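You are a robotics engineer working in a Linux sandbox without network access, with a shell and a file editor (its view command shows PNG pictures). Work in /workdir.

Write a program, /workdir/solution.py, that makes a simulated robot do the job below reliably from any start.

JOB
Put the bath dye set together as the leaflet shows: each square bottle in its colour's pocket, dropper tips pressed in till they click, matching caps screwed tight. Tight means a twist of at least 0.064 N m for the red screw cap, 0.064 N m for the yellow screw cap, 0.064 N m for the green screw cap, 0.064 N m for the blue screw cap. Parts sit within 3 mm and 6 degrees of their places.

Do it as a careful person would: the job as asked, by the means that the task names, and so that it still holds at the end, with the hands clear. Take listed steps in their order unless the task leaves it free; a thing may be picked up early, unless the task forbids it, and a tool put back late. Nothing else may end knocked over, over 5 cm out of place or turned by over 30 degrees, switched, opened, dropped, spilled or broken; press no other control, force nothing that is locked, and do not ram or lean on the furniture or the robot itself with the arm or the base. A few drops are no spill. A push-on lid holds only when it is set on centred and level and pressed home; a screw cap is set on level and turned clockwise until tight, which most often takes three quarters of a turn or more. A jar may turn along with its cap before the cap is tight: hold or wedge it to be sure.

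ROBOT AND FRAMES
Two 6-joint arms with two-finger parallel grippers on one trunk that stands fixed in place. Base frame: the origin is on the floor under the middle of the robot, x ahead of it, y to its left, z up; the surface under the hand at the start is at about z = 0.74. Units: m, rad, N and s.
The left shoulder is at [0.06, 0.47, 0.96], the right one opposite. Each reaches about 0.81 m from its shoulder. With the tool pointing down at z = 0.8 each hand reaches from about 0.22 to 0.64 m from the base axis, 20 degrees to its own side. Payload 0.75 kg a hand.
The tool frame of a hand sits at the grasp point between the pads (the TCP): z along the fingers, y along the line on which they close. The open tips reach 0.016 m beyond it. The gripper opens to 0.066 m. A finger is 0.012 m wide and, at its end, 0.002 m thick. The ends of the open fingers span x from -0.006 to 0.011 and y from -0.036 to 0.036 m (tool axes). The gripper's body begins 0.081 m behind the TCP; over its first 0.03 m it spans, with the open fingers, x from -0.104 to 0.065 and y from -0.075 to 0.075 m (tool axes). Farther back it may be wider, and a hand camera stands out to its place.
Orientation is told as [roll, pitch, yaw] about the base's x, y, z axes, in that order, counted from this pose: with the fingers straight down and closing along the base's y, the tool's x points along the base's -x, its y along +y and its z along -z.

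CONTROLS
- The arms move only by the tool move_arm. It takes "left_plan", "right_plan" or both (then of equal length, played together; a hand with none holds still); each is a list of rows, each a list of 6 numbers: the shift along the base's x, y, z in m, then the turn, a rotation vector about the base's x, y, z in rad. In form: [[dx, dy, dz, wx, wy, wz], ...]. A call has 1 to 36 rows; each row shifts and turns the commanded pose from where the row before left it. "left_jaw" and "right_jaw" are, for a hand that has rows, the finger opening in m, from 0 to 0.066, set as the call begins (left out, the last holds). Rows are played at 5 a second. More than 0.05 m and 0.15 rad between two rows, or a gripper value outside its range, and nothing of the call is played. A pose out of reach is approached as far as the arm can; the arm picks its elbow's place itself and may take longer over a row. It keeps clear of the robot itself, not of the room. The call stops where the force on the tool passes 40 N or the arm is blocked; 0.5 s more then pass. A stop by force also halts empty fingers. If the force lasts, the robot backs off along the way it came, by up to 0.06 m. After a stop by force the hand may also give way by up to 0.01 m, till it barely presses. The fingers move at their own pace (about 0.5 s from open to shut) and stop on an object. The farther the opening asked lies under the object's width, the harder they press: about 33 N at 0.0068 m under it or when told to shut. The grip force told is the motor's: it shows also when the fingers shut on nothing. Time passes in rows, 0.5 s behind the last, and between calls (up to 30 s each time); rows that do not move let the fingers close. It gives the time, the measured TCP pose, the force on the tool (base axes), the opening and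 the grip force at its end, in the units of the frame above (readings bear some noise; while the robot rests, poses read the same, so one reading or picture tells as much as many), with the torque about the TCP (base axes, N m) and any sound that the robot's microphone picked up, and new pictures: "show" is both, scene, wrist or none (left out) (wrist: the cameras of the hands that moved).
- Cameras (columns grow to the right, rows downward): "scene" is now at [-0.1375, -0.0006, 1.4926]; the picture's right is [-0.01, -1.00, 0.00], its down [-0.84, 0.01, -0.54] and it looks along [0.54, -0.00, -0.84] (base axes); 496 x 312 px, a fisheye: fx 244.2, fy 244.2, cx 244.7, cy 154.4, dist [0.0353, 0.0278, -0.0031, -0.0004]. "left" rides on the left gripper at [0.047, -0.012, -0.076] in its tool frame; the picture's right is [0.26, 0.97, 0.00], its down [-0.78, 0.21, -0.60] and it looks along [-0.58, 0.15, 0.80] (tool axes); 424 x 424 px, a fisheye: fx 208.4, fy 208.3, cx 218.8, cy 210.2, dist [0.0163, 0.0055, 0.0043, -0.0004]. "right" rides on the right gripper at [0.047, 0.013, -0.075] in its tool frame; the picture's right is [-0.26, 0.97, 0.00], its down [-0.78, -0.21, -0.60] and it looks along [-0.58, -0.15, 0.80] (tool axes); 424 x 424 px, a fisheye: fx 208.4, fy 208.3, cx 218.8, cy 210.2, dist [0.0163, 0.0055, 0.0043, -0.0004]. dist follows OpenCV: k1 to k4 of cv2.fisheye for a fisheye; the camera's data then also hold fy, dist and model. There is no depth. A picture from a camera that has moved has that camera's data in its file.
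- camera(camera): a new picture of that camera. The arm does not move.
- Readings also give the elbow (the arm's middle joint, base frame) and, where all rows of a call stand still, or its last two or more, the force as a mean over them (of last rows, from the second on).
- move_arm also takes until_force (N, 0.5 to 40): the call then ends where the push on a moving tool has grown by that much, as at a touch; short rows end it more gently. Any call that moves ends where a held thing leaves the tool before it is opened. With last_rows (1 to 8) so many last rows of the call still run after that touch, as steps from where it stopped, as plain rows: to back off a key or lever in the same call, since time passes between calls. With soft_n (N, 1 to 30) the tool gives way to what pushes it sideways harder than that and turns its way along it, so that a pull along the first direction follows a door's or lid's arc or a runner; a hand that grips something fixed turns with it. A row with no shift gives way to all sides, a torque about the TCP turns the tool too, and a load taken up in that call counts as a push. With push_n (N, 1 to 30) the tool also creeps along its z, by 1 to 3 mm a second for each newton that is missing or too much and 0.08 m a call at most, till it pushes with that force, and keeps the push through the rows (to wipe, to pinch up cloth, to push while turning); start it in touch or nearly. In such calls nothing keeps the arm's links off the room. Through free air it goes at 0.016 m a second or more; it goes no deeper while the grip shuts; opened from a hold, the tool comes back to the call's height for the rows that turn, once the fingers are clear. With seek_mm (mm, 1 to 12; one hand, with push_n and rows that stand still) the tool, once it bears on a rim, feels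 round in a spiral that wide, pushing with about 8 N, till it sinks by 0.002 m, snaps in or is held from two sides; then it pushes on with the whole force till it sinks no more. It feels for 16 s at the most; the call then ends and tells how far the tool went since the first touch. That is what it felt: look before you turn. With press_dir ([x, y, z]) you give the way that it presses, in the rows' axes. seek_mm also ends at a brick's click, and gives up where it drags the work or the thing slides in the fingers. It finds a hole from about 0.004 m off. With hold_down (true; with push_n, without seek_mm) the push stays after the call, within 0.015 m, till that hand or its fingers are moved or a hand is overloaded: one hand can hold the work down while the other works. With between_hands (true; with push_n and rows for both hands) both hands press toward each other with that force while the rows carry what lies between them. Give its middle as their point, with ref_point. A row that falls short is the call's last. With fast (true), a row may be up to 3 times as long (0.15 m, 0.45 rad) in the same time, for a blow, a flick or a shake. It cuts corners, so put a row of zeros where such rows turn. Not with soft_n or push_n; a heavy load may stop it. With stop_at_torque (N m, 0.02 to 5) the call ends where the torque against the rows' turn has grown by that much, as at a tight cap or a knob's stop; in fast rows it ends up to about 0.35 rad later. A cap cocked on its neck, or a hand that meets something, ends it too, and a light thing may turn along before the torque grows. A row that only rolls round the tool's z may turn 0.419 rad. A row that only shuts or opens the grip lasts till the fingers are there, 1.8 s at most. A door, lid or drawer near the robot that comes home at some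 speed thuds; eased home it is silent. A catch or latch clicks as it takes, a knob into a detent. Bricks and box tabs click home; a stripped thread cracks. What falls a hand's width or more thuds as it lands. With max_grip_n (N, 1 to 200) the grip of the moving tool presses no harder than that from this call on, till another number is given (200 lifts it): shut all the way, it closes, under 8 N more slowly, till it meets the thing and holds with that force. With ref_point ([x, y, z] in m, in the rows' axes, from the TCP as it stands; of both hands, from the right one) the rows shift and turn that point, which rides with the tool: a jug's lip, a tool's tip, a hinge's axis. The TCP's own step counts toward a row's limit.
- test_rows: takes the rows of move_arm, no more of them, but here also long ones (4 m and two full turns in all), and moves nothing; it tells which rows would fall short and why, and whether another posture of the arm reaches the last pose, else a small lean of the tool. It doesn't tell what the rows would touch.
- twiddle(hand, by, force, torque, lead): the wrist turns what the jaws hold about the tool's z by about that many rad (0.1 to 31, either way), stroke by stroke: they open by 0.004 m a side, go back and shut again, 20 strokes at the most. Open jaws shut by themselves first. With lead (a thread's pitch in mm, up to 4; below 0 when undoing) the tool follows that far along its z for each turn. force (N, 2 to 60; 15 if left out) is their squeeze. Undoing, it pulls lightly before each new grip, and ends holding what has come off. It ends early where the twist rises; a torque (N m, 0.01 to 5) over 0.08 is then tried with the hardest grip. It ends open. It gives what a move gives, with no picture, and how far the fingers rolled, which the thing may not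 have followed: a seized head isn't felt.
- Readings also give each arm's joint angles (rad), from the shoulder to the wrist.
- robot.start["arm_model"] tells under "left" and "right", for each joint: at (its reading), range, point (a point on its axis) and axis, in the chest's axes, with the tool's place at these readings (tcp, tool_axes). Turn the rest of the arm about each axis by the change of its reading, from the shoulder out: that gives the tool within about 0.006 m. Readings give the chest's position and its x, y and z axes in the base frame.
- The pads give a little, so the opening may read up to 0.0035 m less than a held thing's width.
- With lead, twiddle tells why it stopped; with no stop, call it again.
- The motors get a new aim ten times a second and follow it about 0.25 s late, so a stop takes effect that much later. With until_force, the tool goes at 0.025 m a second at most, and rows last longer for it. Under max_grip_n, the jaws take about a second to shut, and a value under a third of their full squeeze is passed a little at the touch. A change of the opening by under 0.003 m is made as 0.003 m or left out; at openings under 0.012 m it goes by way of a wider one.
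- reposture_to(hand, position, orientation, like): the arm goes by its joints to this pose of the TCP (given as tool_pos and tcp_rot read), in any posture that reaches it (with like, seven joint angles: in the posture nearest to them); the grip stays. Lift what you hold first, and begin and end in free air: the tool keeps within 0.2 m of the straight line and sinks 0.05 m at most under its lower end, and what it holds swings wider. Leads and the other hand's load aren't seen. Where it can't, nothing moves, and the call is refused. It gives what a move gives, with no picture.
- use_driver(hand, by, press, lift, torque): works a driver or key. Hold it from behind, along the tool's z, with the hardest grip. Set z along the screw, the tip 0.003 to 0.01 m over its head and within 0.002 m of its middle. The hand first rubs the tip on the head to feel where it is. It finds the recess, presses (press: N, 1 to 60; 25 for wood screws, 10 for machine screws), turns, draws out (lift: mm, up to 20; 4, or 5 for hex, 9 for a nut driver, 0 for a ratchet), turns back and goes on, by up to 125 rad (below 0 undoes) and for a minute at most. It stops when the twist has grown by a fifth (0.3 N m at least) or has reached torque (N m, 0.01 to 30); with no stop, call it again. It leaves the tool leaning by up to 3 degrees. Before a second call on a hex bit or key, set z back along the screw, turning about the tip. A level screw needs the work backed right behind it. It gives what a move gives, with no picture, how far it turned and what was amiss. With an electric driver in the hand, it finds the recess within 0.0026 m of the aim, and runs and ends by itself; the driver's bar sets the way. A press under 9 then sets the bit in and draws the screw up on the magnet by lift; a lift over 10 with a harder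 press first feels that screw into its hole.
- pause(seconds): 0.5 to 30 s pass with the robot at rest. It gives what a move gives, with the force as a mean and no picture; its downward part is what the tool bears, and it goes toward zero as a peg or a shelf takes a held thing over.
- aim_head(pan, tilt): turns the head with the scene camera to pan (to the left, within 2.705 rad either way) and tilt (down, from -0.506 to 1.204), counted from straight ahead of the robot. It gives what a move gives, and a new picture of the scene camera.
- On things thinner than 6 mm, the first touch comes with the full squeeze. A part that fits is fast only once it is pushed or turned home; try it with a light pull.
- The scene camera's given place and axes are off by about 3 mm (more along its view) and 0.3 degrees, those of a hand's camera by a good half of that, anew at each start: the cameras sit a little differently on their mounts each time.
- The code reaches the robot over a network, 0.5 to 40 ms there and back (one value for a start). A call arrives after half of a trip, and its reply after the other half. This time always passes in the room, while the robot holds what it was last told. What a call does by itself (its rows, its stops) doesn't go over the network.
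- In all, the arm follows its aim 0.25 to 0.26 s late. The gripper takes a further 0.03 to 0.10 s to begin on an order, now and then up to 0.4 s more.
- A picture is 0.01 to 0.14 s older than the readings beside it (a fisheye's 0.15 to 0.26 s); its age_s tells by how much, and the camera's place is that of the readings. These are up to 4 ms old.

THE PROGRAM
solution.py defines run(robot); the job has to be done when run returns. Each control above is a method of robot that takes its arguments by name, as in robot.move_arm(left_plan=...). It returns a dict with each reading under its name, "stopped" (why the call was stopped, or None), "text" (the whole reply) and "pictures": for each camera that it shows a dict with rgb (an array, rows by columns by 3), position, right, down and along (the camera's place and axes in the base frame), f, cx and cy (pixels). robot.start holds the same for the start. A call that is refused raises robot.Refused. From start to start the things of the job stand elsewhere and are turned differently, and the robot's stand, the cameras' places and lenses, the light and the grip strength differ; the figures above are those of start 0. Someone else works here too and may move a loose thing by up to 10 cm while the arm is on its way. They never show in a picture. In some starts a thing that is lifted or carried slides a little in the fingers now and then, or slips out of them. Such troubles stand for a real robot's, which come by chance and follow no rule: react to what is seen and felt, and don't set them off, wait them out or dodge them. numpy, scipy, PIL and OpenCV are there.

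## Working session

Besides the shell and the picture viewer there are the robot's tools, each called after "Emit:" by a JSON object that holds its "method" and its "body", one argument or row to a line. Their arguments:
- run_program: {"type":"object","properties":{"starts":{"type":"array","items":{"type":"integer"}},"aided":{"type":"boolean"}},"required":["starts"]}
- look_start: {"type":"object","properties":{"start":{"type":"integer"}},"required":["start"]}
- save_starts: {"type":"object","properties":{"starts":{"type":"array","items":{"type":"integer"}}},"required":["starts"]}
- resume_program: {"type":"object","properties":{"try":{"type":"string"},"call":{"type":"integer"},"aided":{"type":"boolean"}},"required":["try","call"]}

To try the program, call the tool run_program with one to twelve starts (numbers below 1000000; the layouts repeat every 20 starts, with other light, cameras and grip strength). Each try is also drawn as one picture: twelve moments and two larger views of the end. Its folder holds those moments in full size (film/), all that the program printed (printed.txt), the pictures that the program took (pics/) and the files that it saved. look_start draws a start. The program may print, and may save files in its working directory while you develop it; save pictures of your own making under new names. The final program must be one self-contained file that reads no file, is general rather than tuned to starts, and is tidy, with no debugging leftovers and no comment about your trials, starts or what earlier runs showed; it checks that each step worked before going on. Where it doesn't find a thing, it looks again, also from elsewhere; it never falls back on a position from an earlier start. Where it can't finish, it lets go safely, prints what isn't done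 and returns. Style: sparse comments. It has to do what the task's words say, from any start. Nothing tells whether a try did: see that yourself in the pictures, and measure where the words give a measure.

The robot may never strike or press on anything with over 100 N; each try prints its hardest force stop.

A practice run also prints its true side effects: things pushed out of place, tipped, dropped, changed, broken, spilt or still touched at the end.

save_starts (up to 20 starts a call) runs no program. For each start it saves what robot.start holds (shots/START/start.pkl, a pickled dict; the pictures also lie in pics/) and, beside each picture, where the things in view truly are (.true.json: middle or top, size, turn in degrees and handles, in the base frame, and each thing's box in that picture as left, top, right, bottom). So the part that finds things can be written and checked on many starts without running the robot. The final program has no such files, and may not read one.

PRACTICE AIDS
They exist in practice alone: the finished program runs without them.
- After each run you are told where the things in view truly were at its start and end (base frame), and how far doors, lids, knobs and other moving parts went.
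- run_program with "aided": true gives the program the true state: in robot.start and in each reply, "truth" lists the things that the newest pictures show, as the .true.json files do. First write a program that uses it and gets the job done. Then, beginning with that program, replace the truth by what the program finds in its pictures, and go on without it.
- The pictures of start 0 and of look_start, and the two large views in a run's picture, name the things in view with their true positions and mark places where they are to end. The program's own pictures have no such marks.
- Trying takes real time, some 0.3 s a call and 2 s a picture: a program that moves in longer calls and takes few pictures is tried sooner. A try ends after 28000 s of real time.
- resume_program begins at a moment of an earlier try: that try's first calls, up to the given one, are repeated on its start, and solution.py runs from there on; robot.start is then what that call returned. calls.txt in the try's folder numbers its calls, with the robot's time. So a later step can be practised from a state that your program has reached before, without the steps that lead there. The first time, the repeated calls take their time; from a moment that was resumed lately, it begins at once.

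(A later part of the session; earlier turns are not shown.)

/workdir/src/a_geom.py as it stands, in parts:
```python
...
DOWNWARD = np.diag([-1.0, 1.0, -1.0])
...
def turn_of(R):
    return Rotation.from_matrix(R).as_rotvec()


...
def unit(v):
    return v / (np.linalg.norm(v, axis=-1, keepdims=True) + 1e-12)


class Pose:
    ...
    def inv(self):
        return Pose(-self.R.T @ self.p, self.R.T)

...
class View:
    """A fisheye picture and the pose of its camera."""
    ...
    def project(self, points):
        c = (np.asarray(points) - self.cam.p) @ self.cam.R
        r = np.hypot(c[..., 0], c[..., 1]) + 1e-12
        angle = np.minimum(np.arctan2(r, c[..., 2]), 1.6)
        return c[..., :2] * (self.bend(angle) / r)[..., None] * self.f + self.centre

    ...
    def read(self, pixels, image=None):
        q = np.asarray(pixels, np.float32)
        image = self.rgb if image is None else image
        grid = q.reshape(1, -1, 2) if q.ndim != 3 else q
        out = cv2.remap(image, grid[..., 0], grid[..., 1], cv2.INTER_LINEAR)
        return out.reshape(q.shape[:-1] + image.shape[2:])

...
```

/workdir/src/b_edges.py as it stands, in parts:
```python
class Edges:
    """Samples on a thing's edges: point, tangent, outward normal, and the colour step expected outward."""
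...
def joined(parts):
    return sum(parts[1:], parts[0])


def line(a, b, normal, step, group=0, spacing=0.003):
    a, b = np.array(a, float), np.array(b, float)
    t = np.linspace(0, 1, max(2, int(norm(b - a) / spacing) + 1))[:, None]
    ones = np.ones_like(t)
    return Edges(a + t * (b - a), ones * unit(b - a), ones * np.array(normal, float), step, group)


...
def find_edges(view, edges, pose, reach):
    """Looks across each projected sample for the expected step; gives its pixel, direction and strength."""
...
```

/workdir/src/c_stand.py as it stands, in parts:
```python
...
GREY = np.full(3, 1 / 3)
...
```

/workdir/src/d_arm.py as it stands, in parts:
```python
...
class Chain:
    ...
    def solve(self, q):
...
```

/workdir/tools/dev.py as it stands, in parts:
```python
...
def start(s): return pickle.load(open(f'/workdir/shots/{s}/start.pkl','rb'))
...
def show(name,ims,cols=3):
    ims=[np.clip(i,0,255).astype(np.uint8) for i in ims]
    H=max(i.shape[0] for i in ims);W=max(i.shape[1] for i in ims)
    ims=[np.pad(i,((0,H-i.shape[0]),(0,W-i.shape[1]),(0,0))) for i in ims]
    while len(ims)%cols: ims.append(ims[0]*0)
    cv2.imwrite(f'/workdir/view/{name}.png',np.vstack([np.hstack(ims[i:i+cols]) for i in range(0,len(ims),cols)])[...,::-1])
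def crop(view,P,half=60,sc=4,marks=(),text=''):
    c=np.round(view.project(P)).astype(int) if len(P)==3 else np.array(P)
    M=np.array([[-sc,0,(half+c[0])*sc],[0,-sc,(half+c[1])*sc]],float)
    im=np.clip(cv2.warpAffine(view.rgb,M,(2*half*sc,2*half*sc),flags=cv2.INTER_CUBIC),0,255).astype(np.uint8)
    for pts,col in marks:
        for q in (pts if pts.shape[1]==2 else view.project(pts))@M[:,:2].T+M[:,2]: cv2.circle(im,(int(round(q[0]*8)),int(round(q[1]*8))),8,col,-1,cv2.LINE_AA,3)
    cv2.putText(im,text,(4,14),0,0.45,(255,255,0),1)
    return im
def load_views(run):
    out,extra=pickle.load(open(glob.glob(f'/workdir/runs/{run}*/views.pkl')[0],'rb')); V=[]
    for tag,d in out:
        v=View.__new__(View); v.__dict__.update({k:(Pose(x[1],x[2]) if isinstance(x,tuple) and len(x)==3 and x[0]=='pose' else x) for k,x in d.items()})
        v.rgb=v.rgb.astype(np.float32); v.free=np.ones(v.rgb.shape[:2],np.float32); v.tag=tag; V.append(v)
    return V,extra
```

View /workdir/view/m1.png

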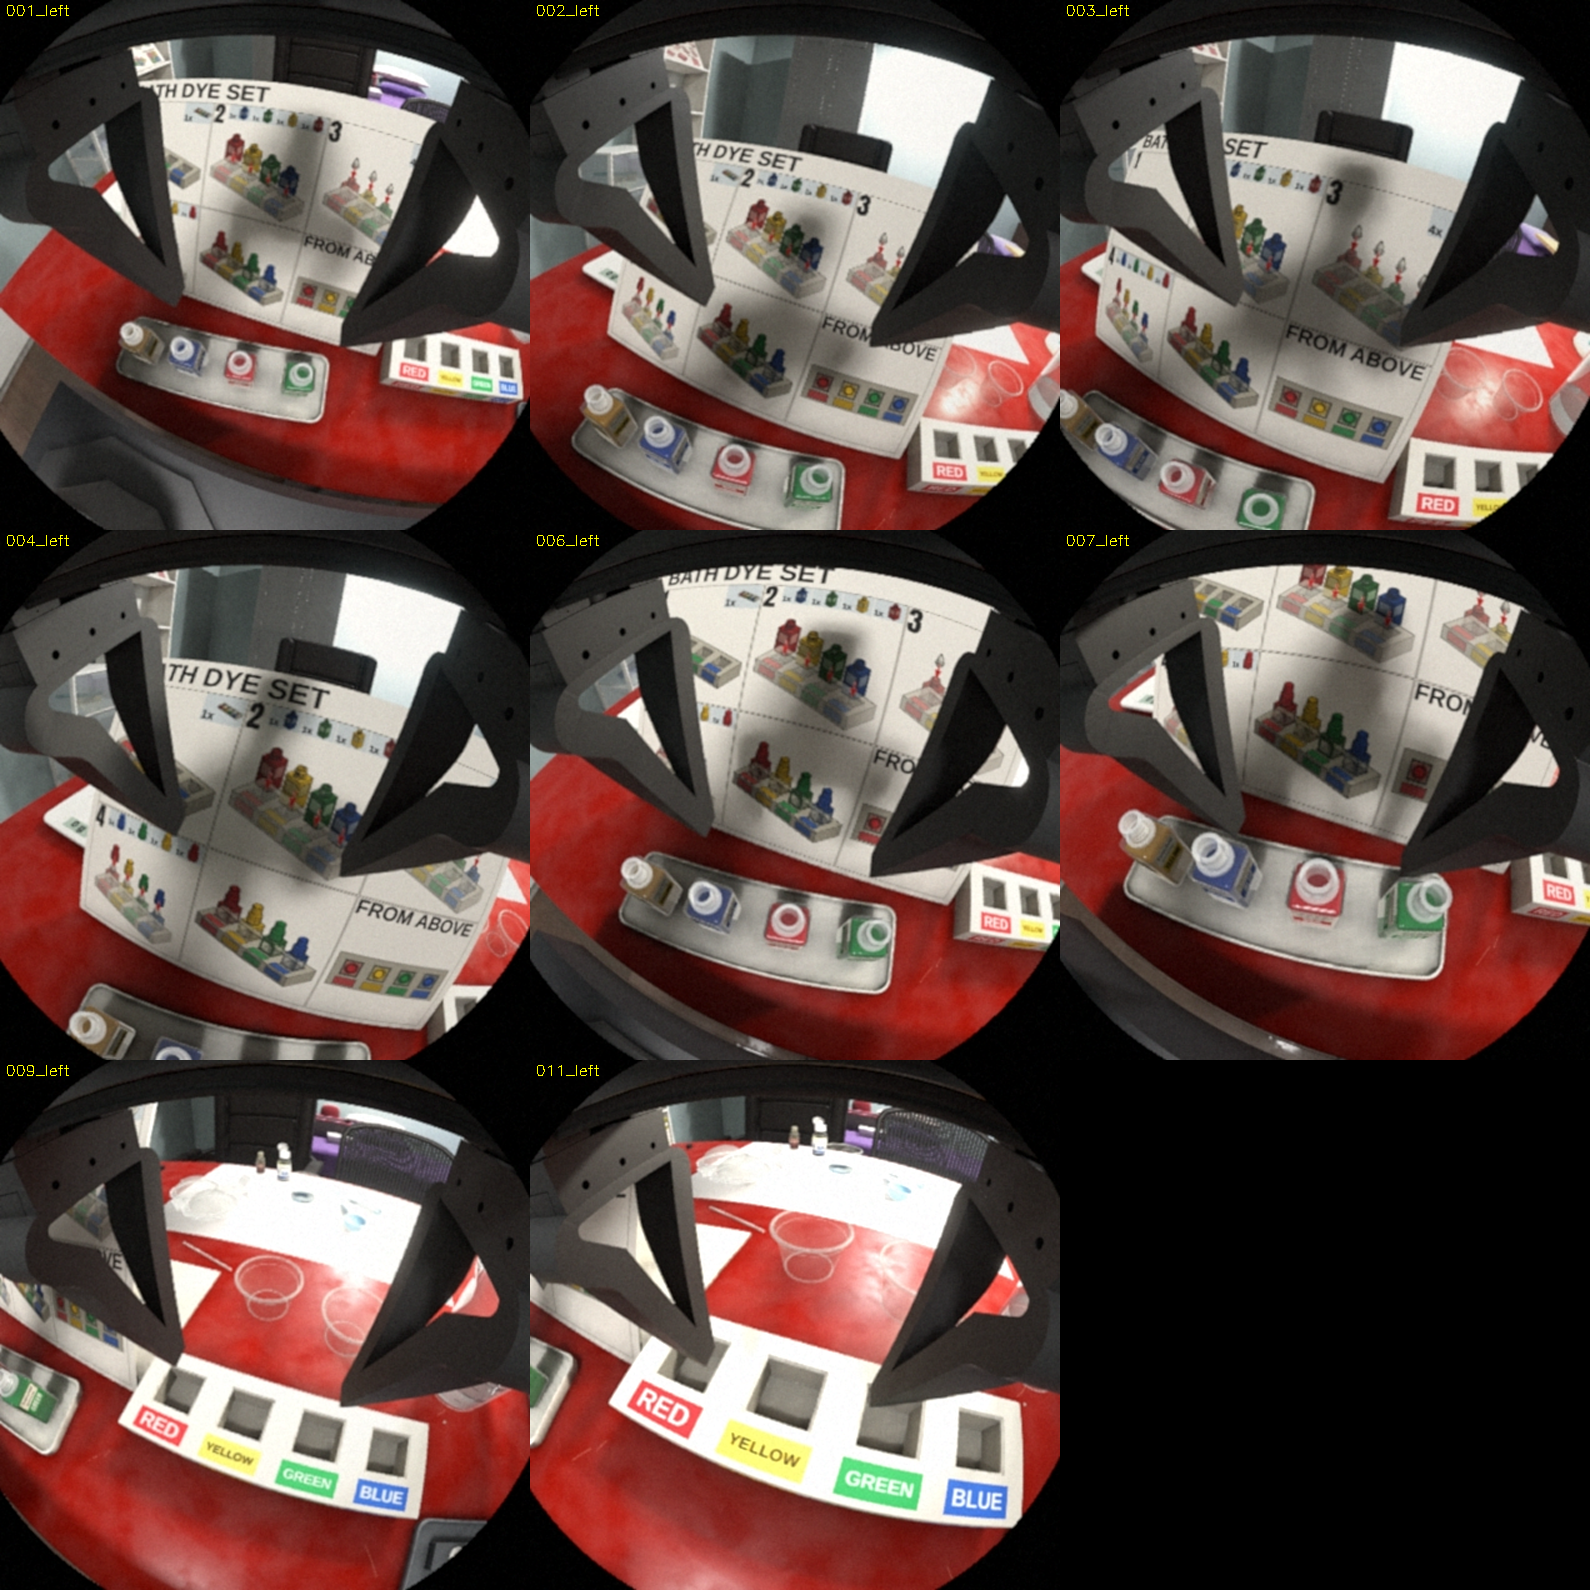

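View /workdir/view/m2.png

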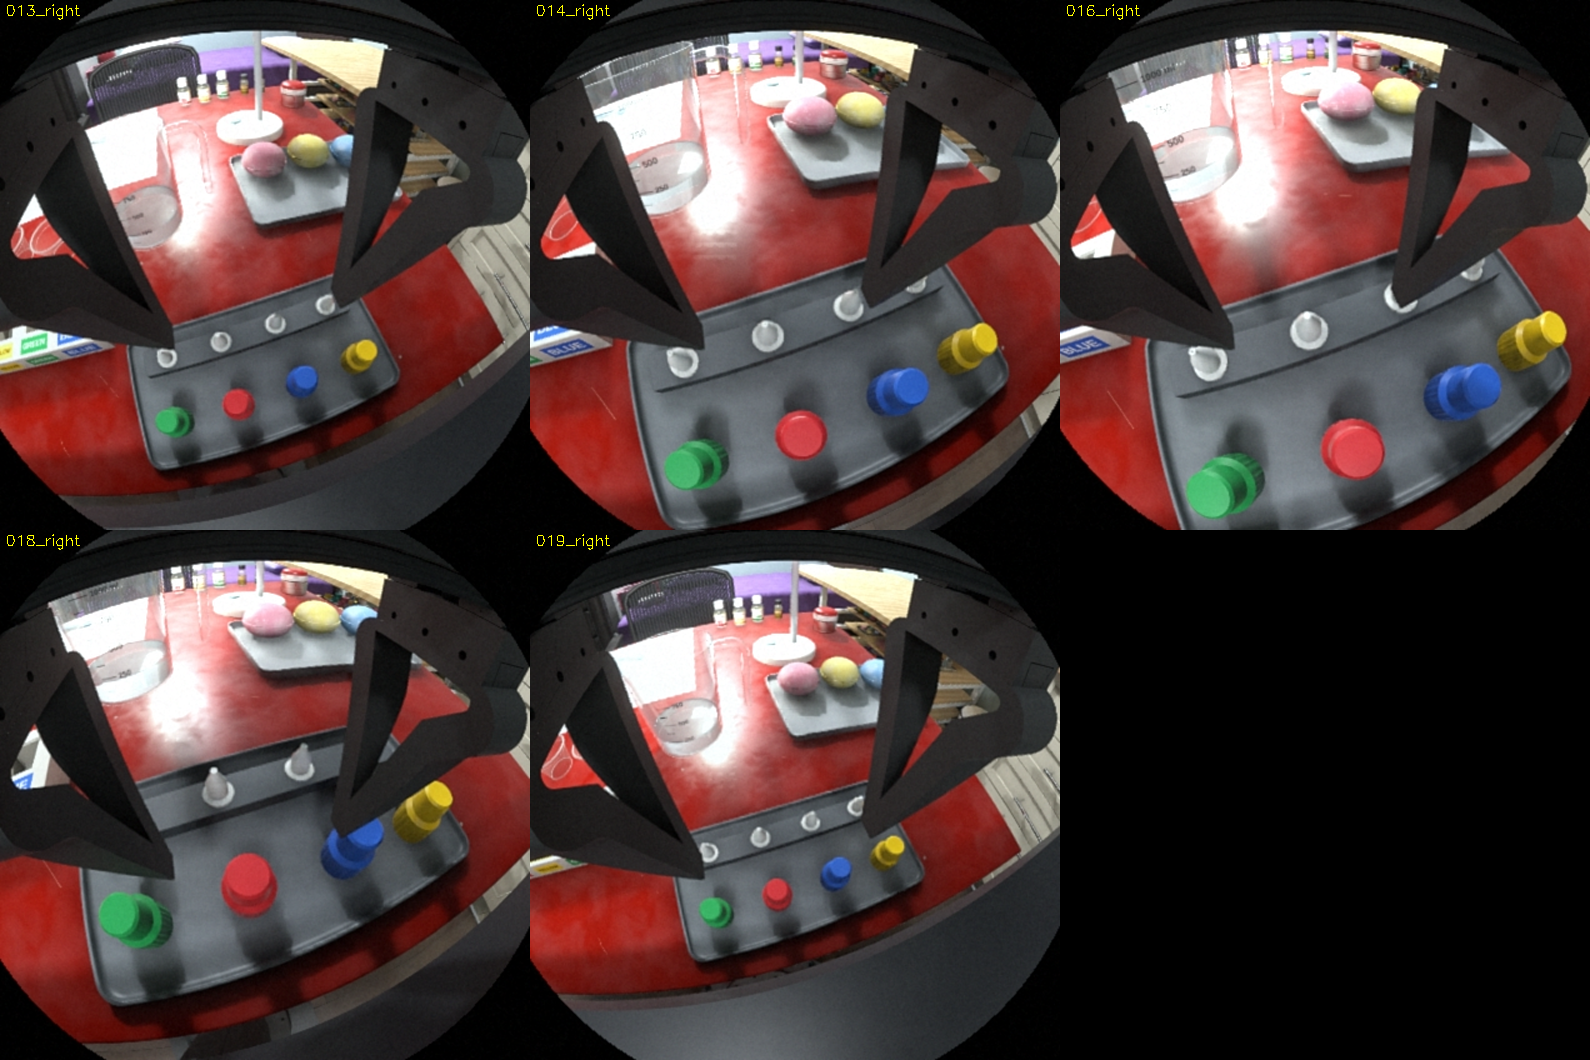

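```bash
cd /workdir && cat > tools/t3.py <<'E'
exec(open('/workdir/tools/dev.py').read())
V,_=load_views('006')
F=[v for v in V if v.tag=='finger']
ims=[]
for v in F[:6]:
    im=255*(v.rgb/255)**0.6
    im=cv2.resize(im,None,fx=1.5,fy=1.5,interpolation=cv2.INTER_CUBIC)
    im=np.clip(im,0,255).astype(np.uint8)
    for k in range(0,424,50):
        cv2.line(im,(int(k*1.5),0),(int(k*1.5),635),(0,255,0),1); cv2.line(im,(0,int(k*1.5)),(635,int(k*1.5)),(0,255,0),1)
    ims.append(im); print(v.gap,v.in_tool.p*1e3,v.f,v.centre)
show('f',ims,3)
print(F[0].in_tool.R, F[6].in_tool.R,F[6].in_tool.p*1e3)
E
python3 tools/t3.py
```

```text
0.066 [ 47.21 -12.44 -75.86] [208.4 208.3] [218.8 210.2]
0.05 [ 47.19 -12.32 -75.66] [208.4 208.3] [218.8 210.2]
0.034 [ 47.1  -12.38 -76.02] [208.4 208.3] [218.8 210.2]
0.02 [ 47.1  -12.28 -75.91] [208.4 208.3] [218.8 210.2]
0.012 [ 47.1  -12.23 -75.94] [208.4 208.3] [218.8 210.2]
0.0 [ 47.   -12.23 -75.94] [208.4 208.3] [218.8 210.2]
[[ 0.25 -0.78 -0.58]
 [ 0.97  0.2   0.15]
 [ 0.   -0.6   0.8 ]] [[-0.26 -0.78 -0.58]
 [ 0.97 -0.21 -0.15]
 [ 0.   -0.6   0.8 ]] [ 47.22  13.03 -75.64]
```

View /workdir/view/f.png

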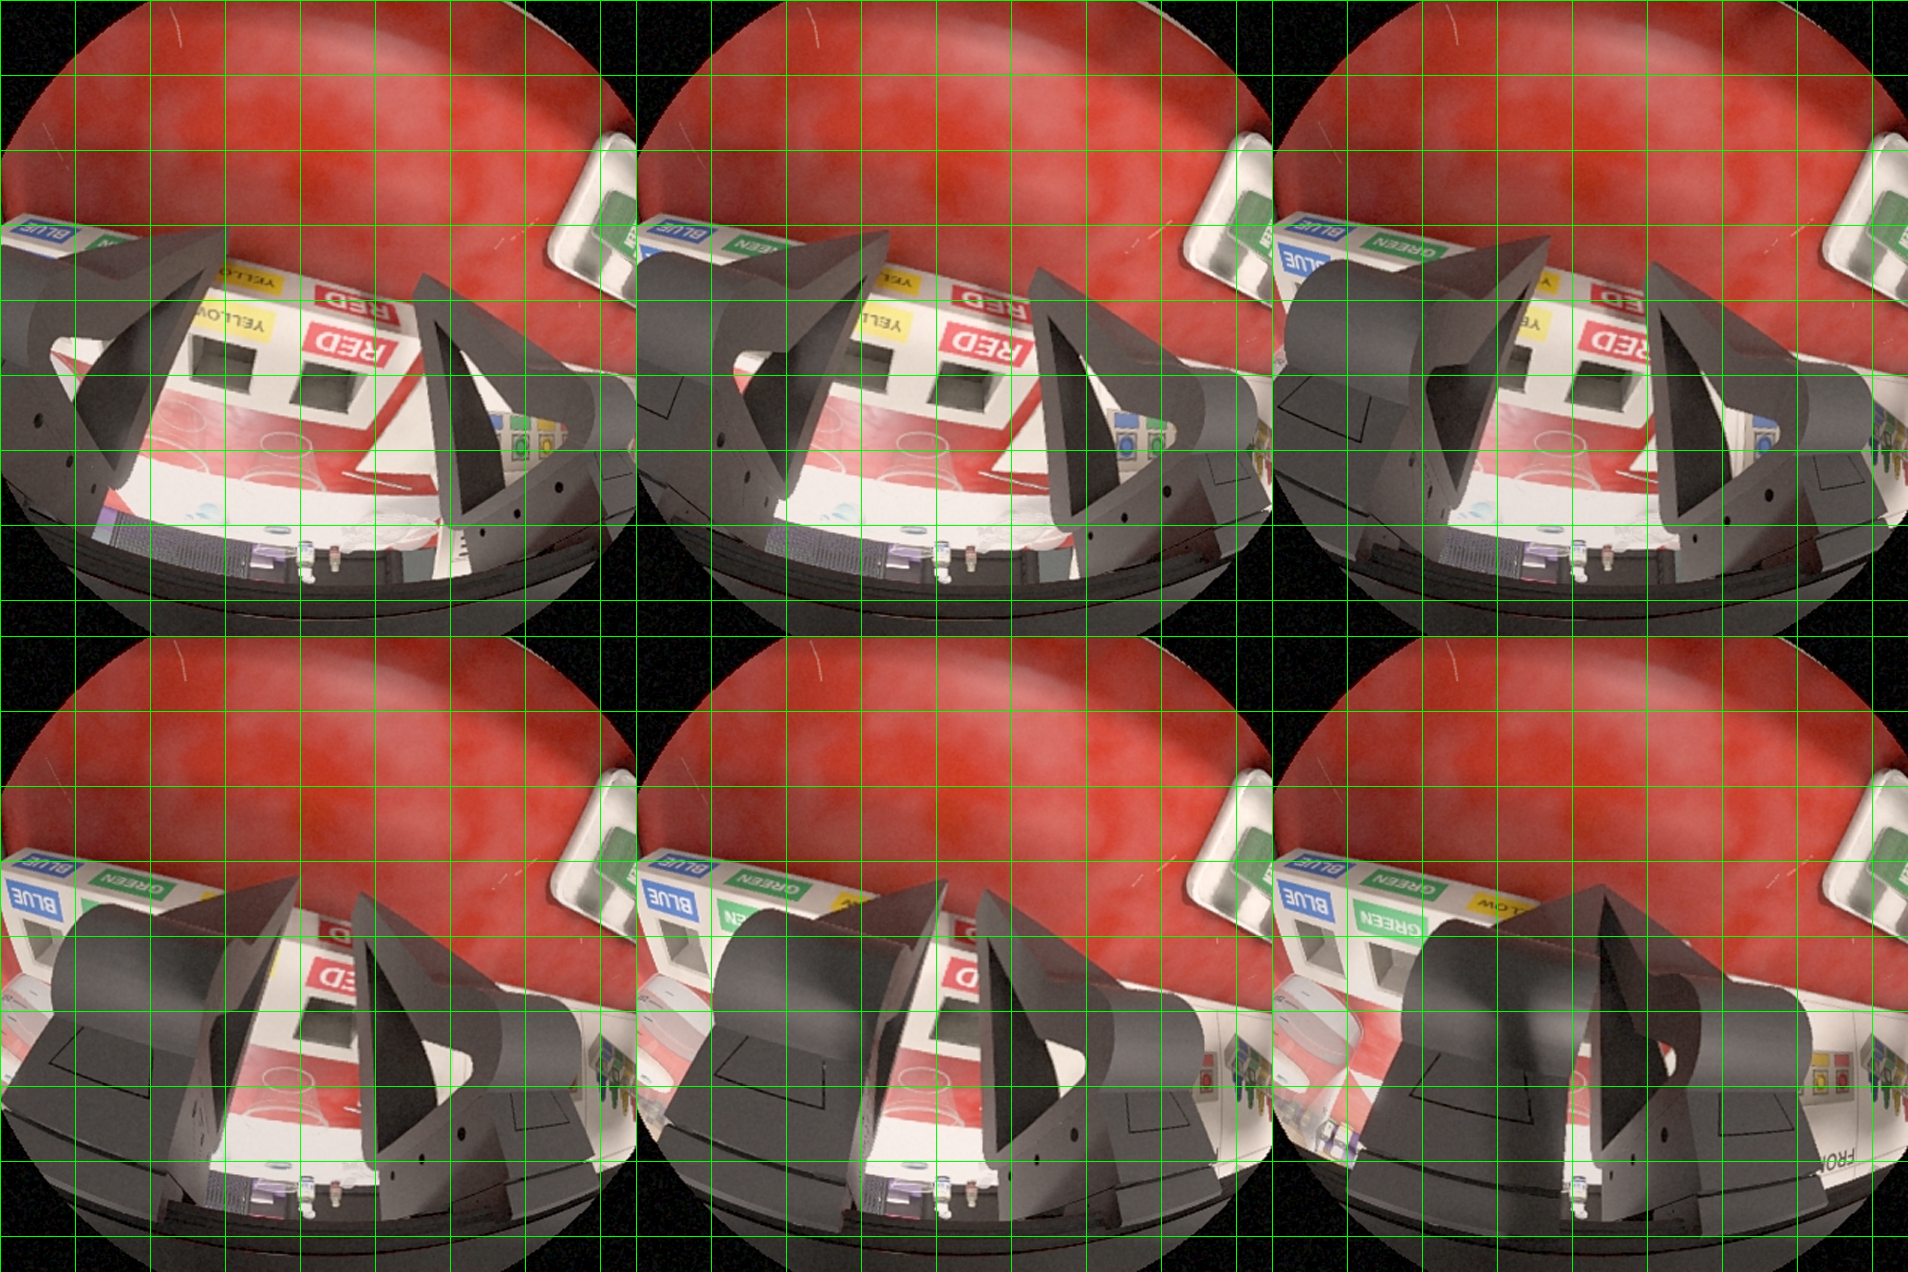

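```bash
cd /workdir && cat > tools/t4.py <<'E'
exec(open('/workdir/tools/dev.py').read())
from scipy.optimize import least_squares
V,_=load_views('006')
F=[v for v in V if v.tag=='finger'][:6]
for v in F: v.cam=v.in_tool
P={
'A-':(-1,{0:(228,226),1:(254,229),2:(279,236),3:(299,240),4:(311,243),5:(331,248)}),
'B-':(-1,{0:(120,487),1:(157,497),2:(188,507),3:(217,509)}),
'C-':(-1,{0:(50,262),1:(82,266),2:(116,275),3:(160,281),4:(189,285)}),
'D-':(-1,{2:(1312-1272,375),3:(83,1027-636),4:(748-636,1037-636),5:(1441-1272,1053-636)}),
'E-':(-1,{1:(667-636,418),2:(1362-1272,441),3:(150,1098-636),4:(824-636,1108-636),5:(1532-1272,1123-636)}),
'F-':(-1,{2:(1335-1272,260),3:(110,904-636),4:(778-636,909-636),5:(1458-1272,920-636)}),
'A+':(1,{0:(422,272),1:(1036-636,266),2:(1653-1272,261),3:(361,892-636),4:(986-636,889-636),5:(331,248)}),
'B+':(1,{0:(444,524),1:(1056-636,528),2:(1666-1272,529),3:(366,1165-636),4:(988-636,1166-636),5:(1596-1272,1164-636)}),
'C+':(1,{0:(575,372),1:(1184-636,368),2:(1796-1272,362),3:(503,990-636),4:(1115-636,987-636),5:(1725-1272,977-636)}),
'F+':(1,{1:(1257-636,412),2:(1872-1272,410),3:(582,1040-636),4:(1204-636,1040-636),5:(1812-1272,1038-636)}),
'G+':(1,{2:(1886-1272,515),3:(593,1155-636),4:(1221-636,1195-636)}),
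'H+':(1,{0:(559,487),1:(1167-636,491),2:(1769-1272,495),3:(461,1134-636),4:(1074-636,1135-636),5:(1664-1272,1135-636)}),
}
for n,(s,obs) in P.items():
    def r(x): return np.concatenate([F[i].project(x+[0,s*F[i].gap/2,0])-(np.array(q)/1.5-1/6) for i,q in obs.items()])
    o=least_squares(r,[0.01,s*.005,-0.02]); print(n,o.x*1e3,np.abs(o.fun).max())
ims=[crop(v,(220,170),40,7) for v in (F[2],F[3],F[4],F[5])]
show('f',[255*(i/255)**.6 for i in ims],2)
E
python3 tools/t4.py
```

```text
A- [ 7.97 -1.35 14.79] 0.9826656031896164
B- [-25.39  -8.17 -55.8 ] 2.176617279058931
C- [ 20.75 -20.75 -39.81] 3.999967802175348
D- [ 19.68 -21.43 -60.16] 1.9492052770735881
E- [ 18.87 -11.58 -64.93] 2.7334572534923325
F- [ 28.24 -22.53 -49.5 ] 2.1281819142568565
A+ [ 5.65 -0.2  19.6 ] 0.8939873630434363
B+ [-28.08   7.04 -55.21] 1.5798404587390564
C+ [ 21.18  15.06 -40.69] 3.2108061932448777
F+ [ 25.05  23.5  -54.78] 1.7108206438019806
G+ [ 19.45  21.44 -72.93] 13.398418165583166
H+ [ 11.57   5.74 -62.07] 2.0207709388184867
```

View /workdir/view/f.png

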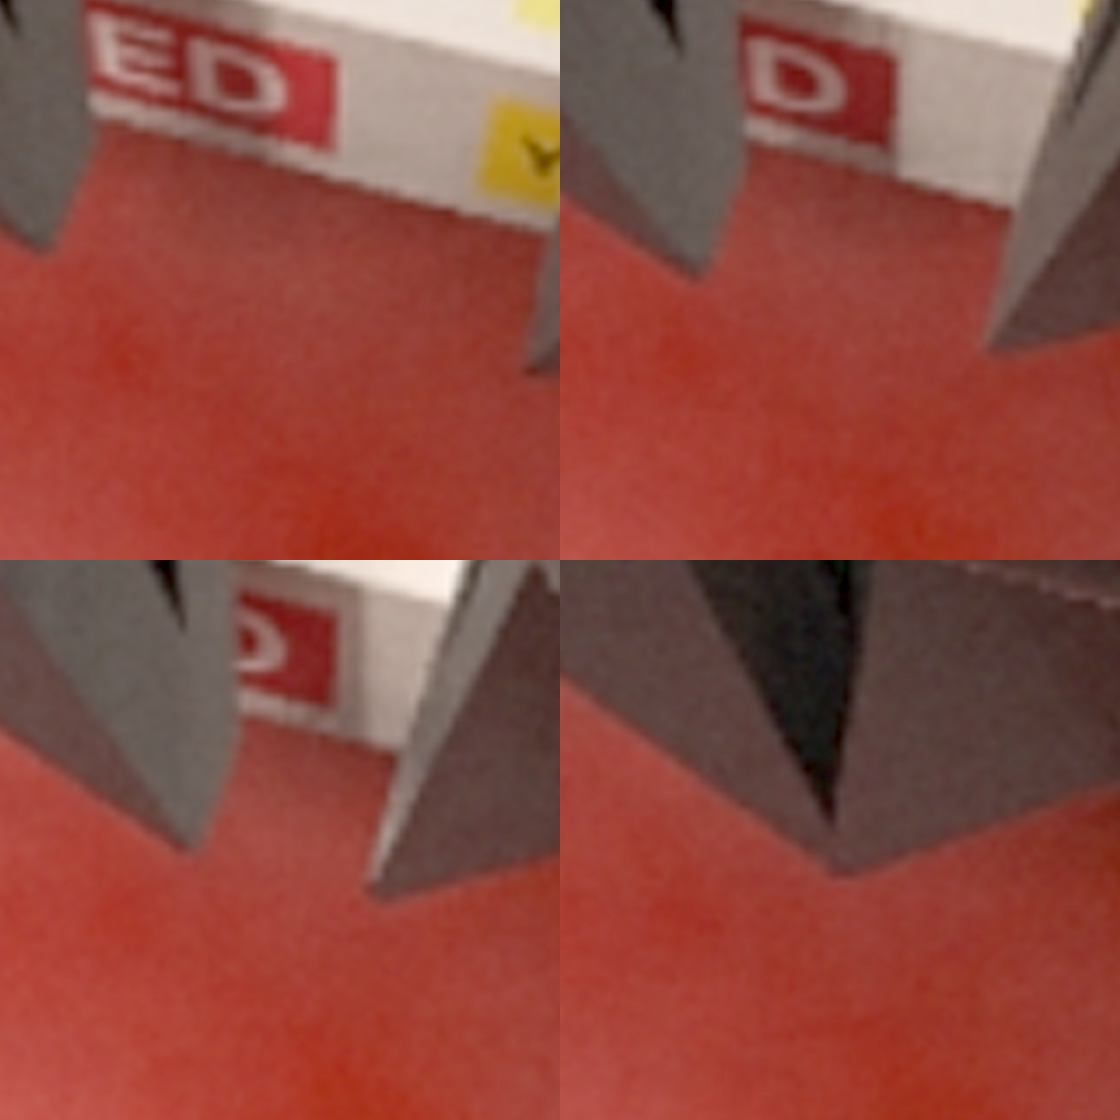

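```bash
cd /workdir && cat > tools/t5.py <<'E'
exec(open('/workdir/tools/dev.py').read())
from scipy.optimize import least_squares
V,_=load_views('006')
F=[v for v in V if v.tag=='finger']
for i,v in enumerate(F): v.cam=v.in_tool; v.g=i//6
L=[v for v in F if v.gap>0.015]
g=2
for s in range(20):
    st=start(s)
    for side in('left','right'):
        v=View(st['pictures'][side]); R=Rotation.from_euler('xyz',st[side+'_tcp_rot']).as_matrix()@DOWNWARD
        v.cam=Pose(st[side+'_tool_pos'],R).inv()@v.cam; v.gap=st[side+'_finger_gap']; v.g=g; g+=1; L.append(v)
print(np.mean([v.cam.p for v in L[8::2]],0)*1e3,np.std([v.cam.p for v in L[8::2]],0)*1e3,np.mean([v.cam.p for v in L[9::2]],0)*1e3)
print(np.degrees(np.std([turn_of(v.cam.R@L[8].cam.R.T) for v in L[8::2]],0)))
def model(p,gap):
    out=[]
    for s in(-1,1):
        m=np.array([1,s,1])*1e-3; o=np.array([0,s*gap/2,0])
        T1=np.array([p[0],p[7],p[6]]);T2=np.array([p[1],p[7],p[6]]);B=np.array([p[2],p[8],-50]);T3=np.array([p[9],p[3],15]);C=np.array([p[4],p[5],-35])
        f=lambda a,b,n,t0,t1,N:[line((a+(b-a)*t0)*m+o,(a+(b-a)*t1)*m+o,np.array(n)*[1,s,1],GREY,0,1)][0]
        for a,b,n,t0,t1,N in((T1,B,(0,-1,0),.05,.9,24),(T1,T2,(0,-1,0),.2,.8,5),(T3,C,(1,0.3,0),.05,.85,24)):
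            t=np.linspace(t0,t1,N)[:,None]; out.append(Edges((a+t*(b-a))*m+o,np.ones((N,1))*unit((b-a)*m),np.ones((N,1))*np.array(n)*[1,s,1],(0.7,0.15,0.15),0))
    return joined(out)
p=np.array([-4,8,-24,1.5,21,17,16,0,0,8.]); M=np.zeros((g,3)); p0=p.copy()
for reach in(9,7,5,3,2,2):
    obs=[]
    for v in L:
        e=model(p,v.gap); f,a,s,seen=find_edges(v,e,Pose(M[v.g]*1e-3),reach); obs.append((f,a,s>5))
    def r(x):
        p=x[:10];M=x[10:].reshape(-1,3); C={}
        out=[]
        for v,(f,a,u) in zip(L,obs):
            if v.gap not in C: C[v.gap]=model(p,v.gap).point
            out.append(((v.project(C[v.gap]+M[v.g]*1e-3)-f)*a).sum(1)[u])
        return np.concatenate(out+[M.ravel()*0.15,(p-p0)*[0,0,0,.1,0,0,5,1,1,0.1]])
    x=np.r_[p,M.ravel()]
    for it in range(2):
        r0=r(x); J=np.column_stack([(r(x+1e-3*e)-r0)/1e-3 for e in np.eye(len(x))]); w=1/(1+(r0/max(.5,reach/4))**2)**2; w[-10-3*g:]=1
        x=x-np.linalg.solve(J.T@(J*w[:,None])+1e-6*np.eye(len(x)),J.T@(w*r0))
    p=x[:10];M=x[10:].reshape(-1,3); print(reach,p,np.median(np.abs(r0)),M.std(0),M.mean(0))
print(M.T)
ims=[crop(v,(220,220),110,3,[(model(p,v.gap).point+M[v.g]*1e-3,(0,255,0))]) for v in (L[0],L[3],L[5],L[10],L[13],L[22])]
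show('f',[255*(i/255)**.6 for i in ims],3)
E
python3 tools/t5.py
```

```text
[ 47.18 -12.35 -75.78] [0.24 0.25 0.2 ] [ 47.12  12.83 -75.83]
[0.06 0.08 0.05]
9 [ -0.36  52.52 -21.1    2.73  19.07  22.17  16.02   0.18  -0.52   8.2 ] 1.7359686455134324 [1.   0.84 1.54] [ 0.   -0.12  0.57]
7 [  -0.78 -123.98  -19.02    2.07   18.64   23.1    16.01    0.33   -0.36    8.42] 0.5251718536847465 [1.23 1.02 1.66] [ 0.   -0.17  0.34]
5 [  -1.29 -281.14  -16.87    1.62   18.6    22.88   16.02    0.41   -0.22    8.49] 0.287524958375004 [1.32 1.13 1.72] [ 0.01 -0.18  0.53]
3 [  -1.91 -148.19  -14.89    1.46   18.65   22.77   16.02    0.53   -0.52    8.56] 0.2017931805246332 [1.33 1.16 1.79] [ 0.01 -0.2   0.44]
2 [ -1.9  -18.83 -15.2    1.56  18.75  22.84  16.     0.44  -0.11   8.64] 0.15684641938640298 [1.34 1.21 1.85] [ 0.01 -0.19  0.08]
2 [ -1.92 -28.88 -15.4    1.58  18.81  22.72  16.     0.42   0.11   8.67] 0.15508052010667722 [1.32 1.22 1.85] [ 0.01 -0.2  -0.01]
[[-1.18 -0.02  1.13  2.14 -0.22  0.17 -0.85 -0.78  0.34  0.01 -0.93 -3.21 -3.34 -1.09  0.79 -2.12  1.61 -1.69  0.94  0.1  -0.4   0.17 -1.87  0.03  0.4   0.61  0.99 -0.17  0.39  2.29  0.97  0.98  1.38 -0.93  0.76  1.75
   0.32 -2.21  2.06 -0.53  0.52  0.98]
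 [-1.59 -0.04 -2.11  0.96 -0.37  1.54 -1.74 -0.28 -2.26 -0.06  0.14 -0.59  0.35 -0.51 -1.11  0.74 -0.79 -2.02  0.53 -1.5   0.74 -2.06  0.48  0.85  0.11 -0.11 -0.47  1.3  -1.4   2.36 -0.11  1.33  1.43  1.33 -2.1   1.71
  -1.    0.35 -2.22  0.87 -0.61 -0.5 ]
 [ 0.61 -1.14 -1.34 -1.23  0.68 -0.36  0.15  1.1  -1.09  1.58 -1.18  1.45  3.02  5.65  0.59 -1.8   0.52  1.08  1.01  0.58  1.16  4.86  0.93 -2.47 -1.04 -1.01 -1.31  0.35 -2.62 -0.91 -0.84 -2.05  0.79 -2.12 -2.89 -1.56
   0.54  1.54 -2.13  2.61 -1.85 -0.45]]
```

View /workdir/view/f.png

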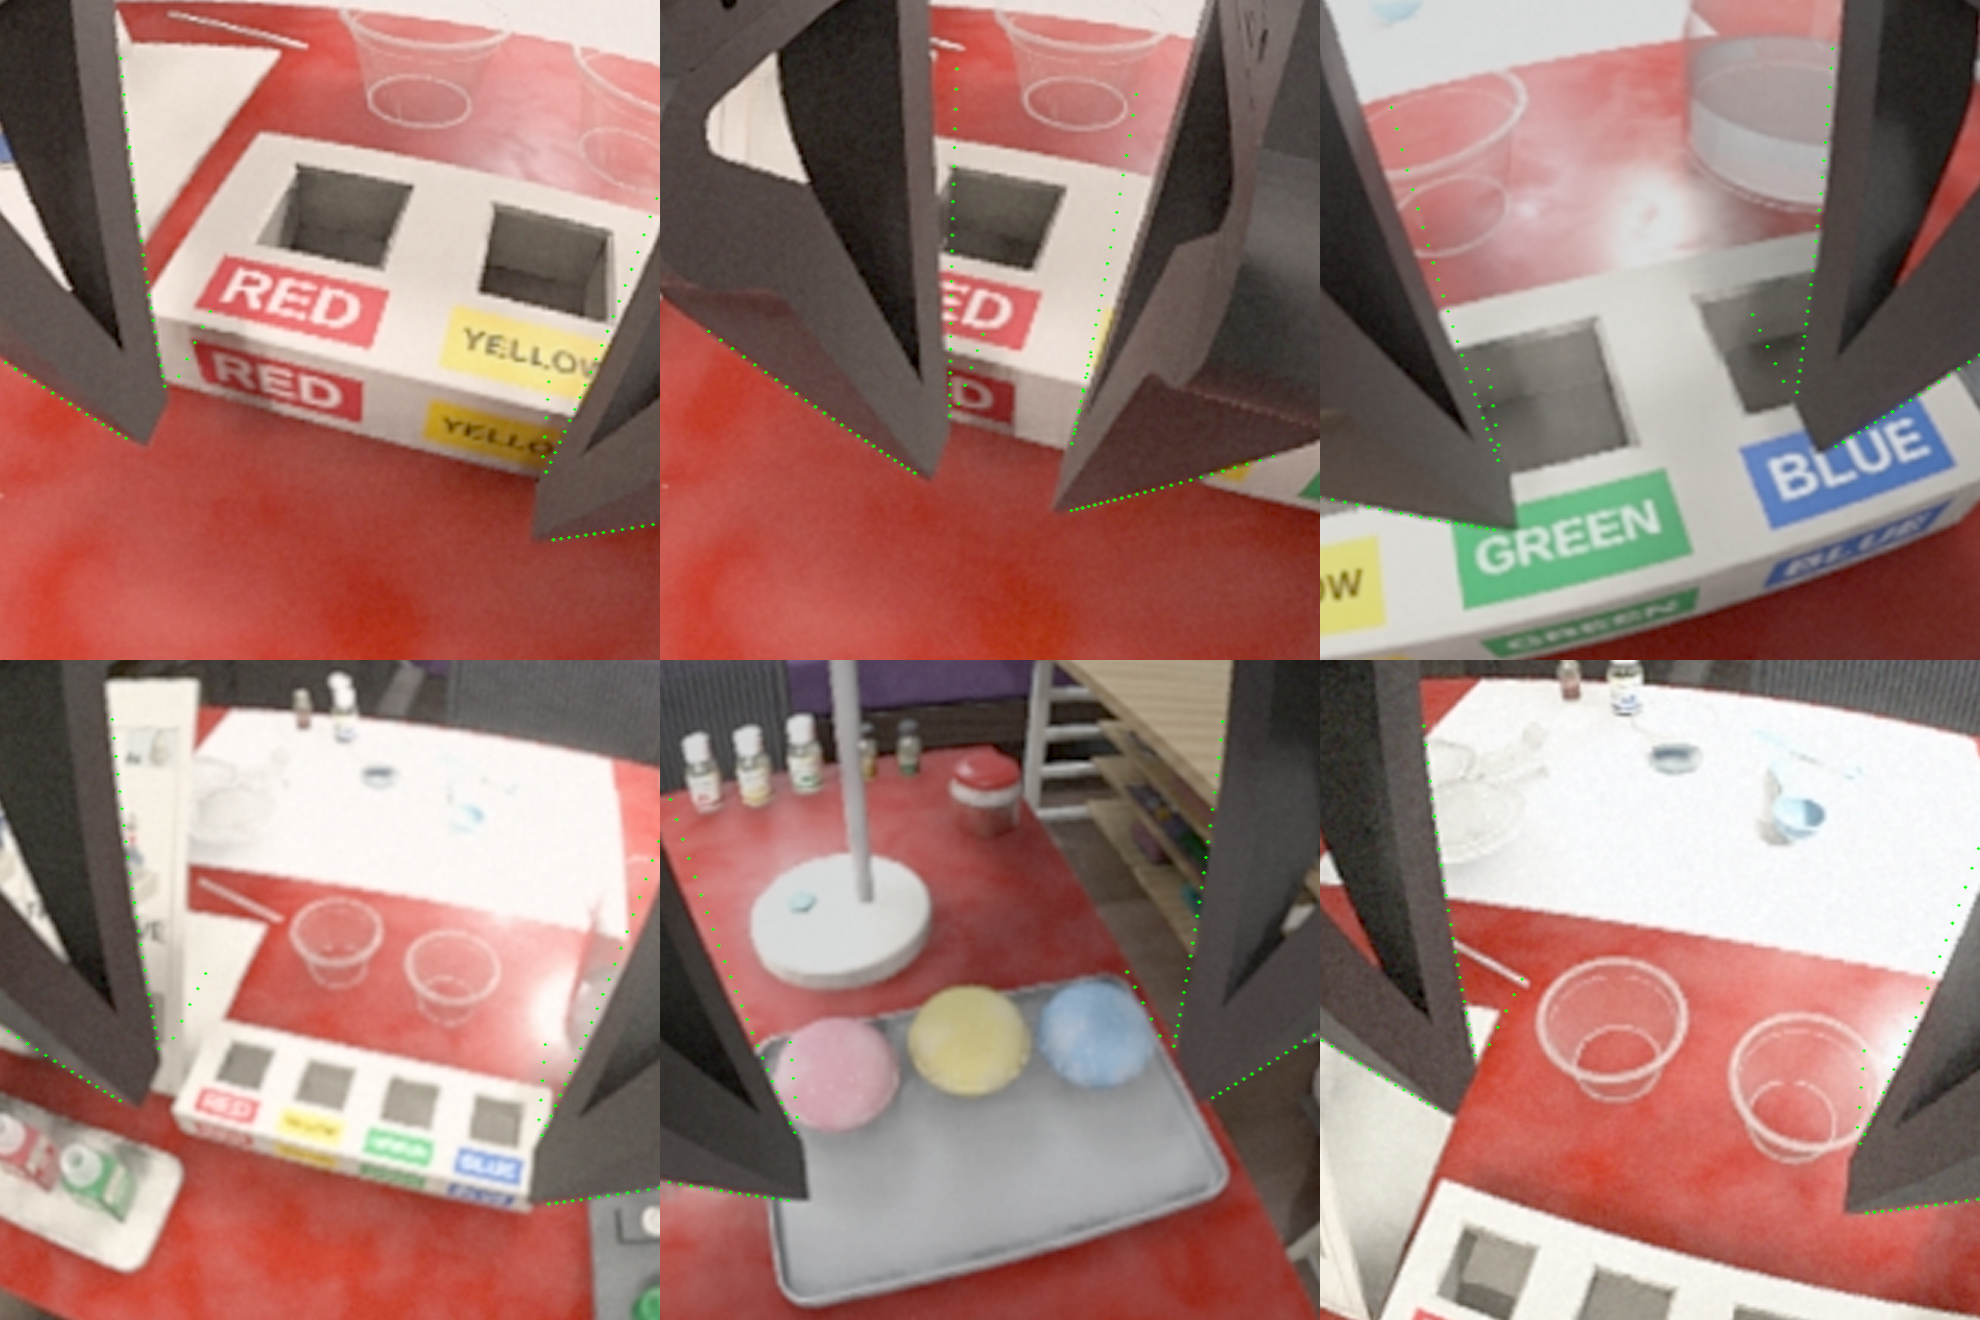

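```bash
cd /workdir && sed -i 's/p=np.array(\[-4,8,-24,1.5,21,17,16,0,0,8.\])/p=np.array([-3,8,-25,1.5,19,22,16,0,7,8.5])/; s/\[0,0,0,.1,0,0,5,1,1,0.1\]/[0,50,0,.1,0,0,5,.1,0,0.1]/; s/for reach in(9,7,5,3,2,2)/for reach in(7,5,3,2,2)/' tools/t5.py && python3 tools/t5.py
```

```text
[ 47.18 -12.35 -75.78] [0.24 0.25 0.2 ] [ 47.12  12.83 -75.83]
[0.06 0.08 0.05]
7 [ -1.46   8.   -24.92   2.77  18.87  23.65  15.98   0.04   6.5    8.61] 0.2780758897105239 [1.32 1.04 1.93] [-0.1  -0.13 -0.19]
5 [ -1.42   8.   -25.03   2.66  18.61  23.97  15.99  -0.     6.48   8.52] 0.16534112499217543 [1.43 1.06 1.94] [ 0.   -0.14 -0.31]
3 [ -1.43   8.   -24.96   2.71  18.58  23.98  15.99   0.01   6.45   8.49] 0.15107803191093394 [1.45 1.06 1.98] [-0.   -0.14 -0.28]
2 [ -1.45   8.   -24.93   2.71  18.59  23.88  15.99   0.02   6.44   8.49] 0.14269803541655426 [1.45 1.06 2.  ] [-0.   -0.15 -0.26]
2 [ -1.45   8.   -24.94   2.7   18.59  23.88  15.99   0.02   6.44   8.49] 0.14192299180161444 [1.45 1.06 2.01] [ 0.   -0.15 -0.26]
[[-1.53 -0.36  0.9   1.97 -0.28 -0.4  -1.26 -0.45 -0.04 -0.23 -1.01 -3.36 -2.6  -1.59  0.65 -2.43  1.41  0.58  0.91  0.03 -0.41  3.67 -1.98 -0.59  0.1   0.62  0.84 -0.47  0.24  2.15  0.85  0.81  1.39 -1.38  0.41  2.06
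   0.18 -2.65  2.   -0.92  1.04  1.12]
 [-1.28 -0.51 -1.89  0.66 -0.2   0.86 -1.38 -0.59 -1.9  -0.52  0.21 -0.67 -0.56 -1.07 -0.94  0.35 -0.52  0.16  0.69 -1.6   0.73  1.56  0.61  0.24  0.55 -0.2  -0.28  0.92 -1.19  2.19  0.07  1.03  1.52  0.9  -1.72  1.87
  -0.88 -0.01 -2.17  0.47 -1.23 -0.45]
 [ 0.93 -0.73 -0.88 -0.99  0.51  1.56  1.04 -0.11 -0.24  2.17 -1.42  1.4  -0.45  6.66  0.75 -1.19  0.84 -3.81  0.76  0.46  0.76 -4.13  0.85 -0.66 -0.3  -1.4  -1.12  0.92 -2.55 -0.68 -0.8  -1.78  0.39 -1.15 -2.11 -3.
   0.56  2.54 -2.28  3.53 -4.32 -1.32]]
```

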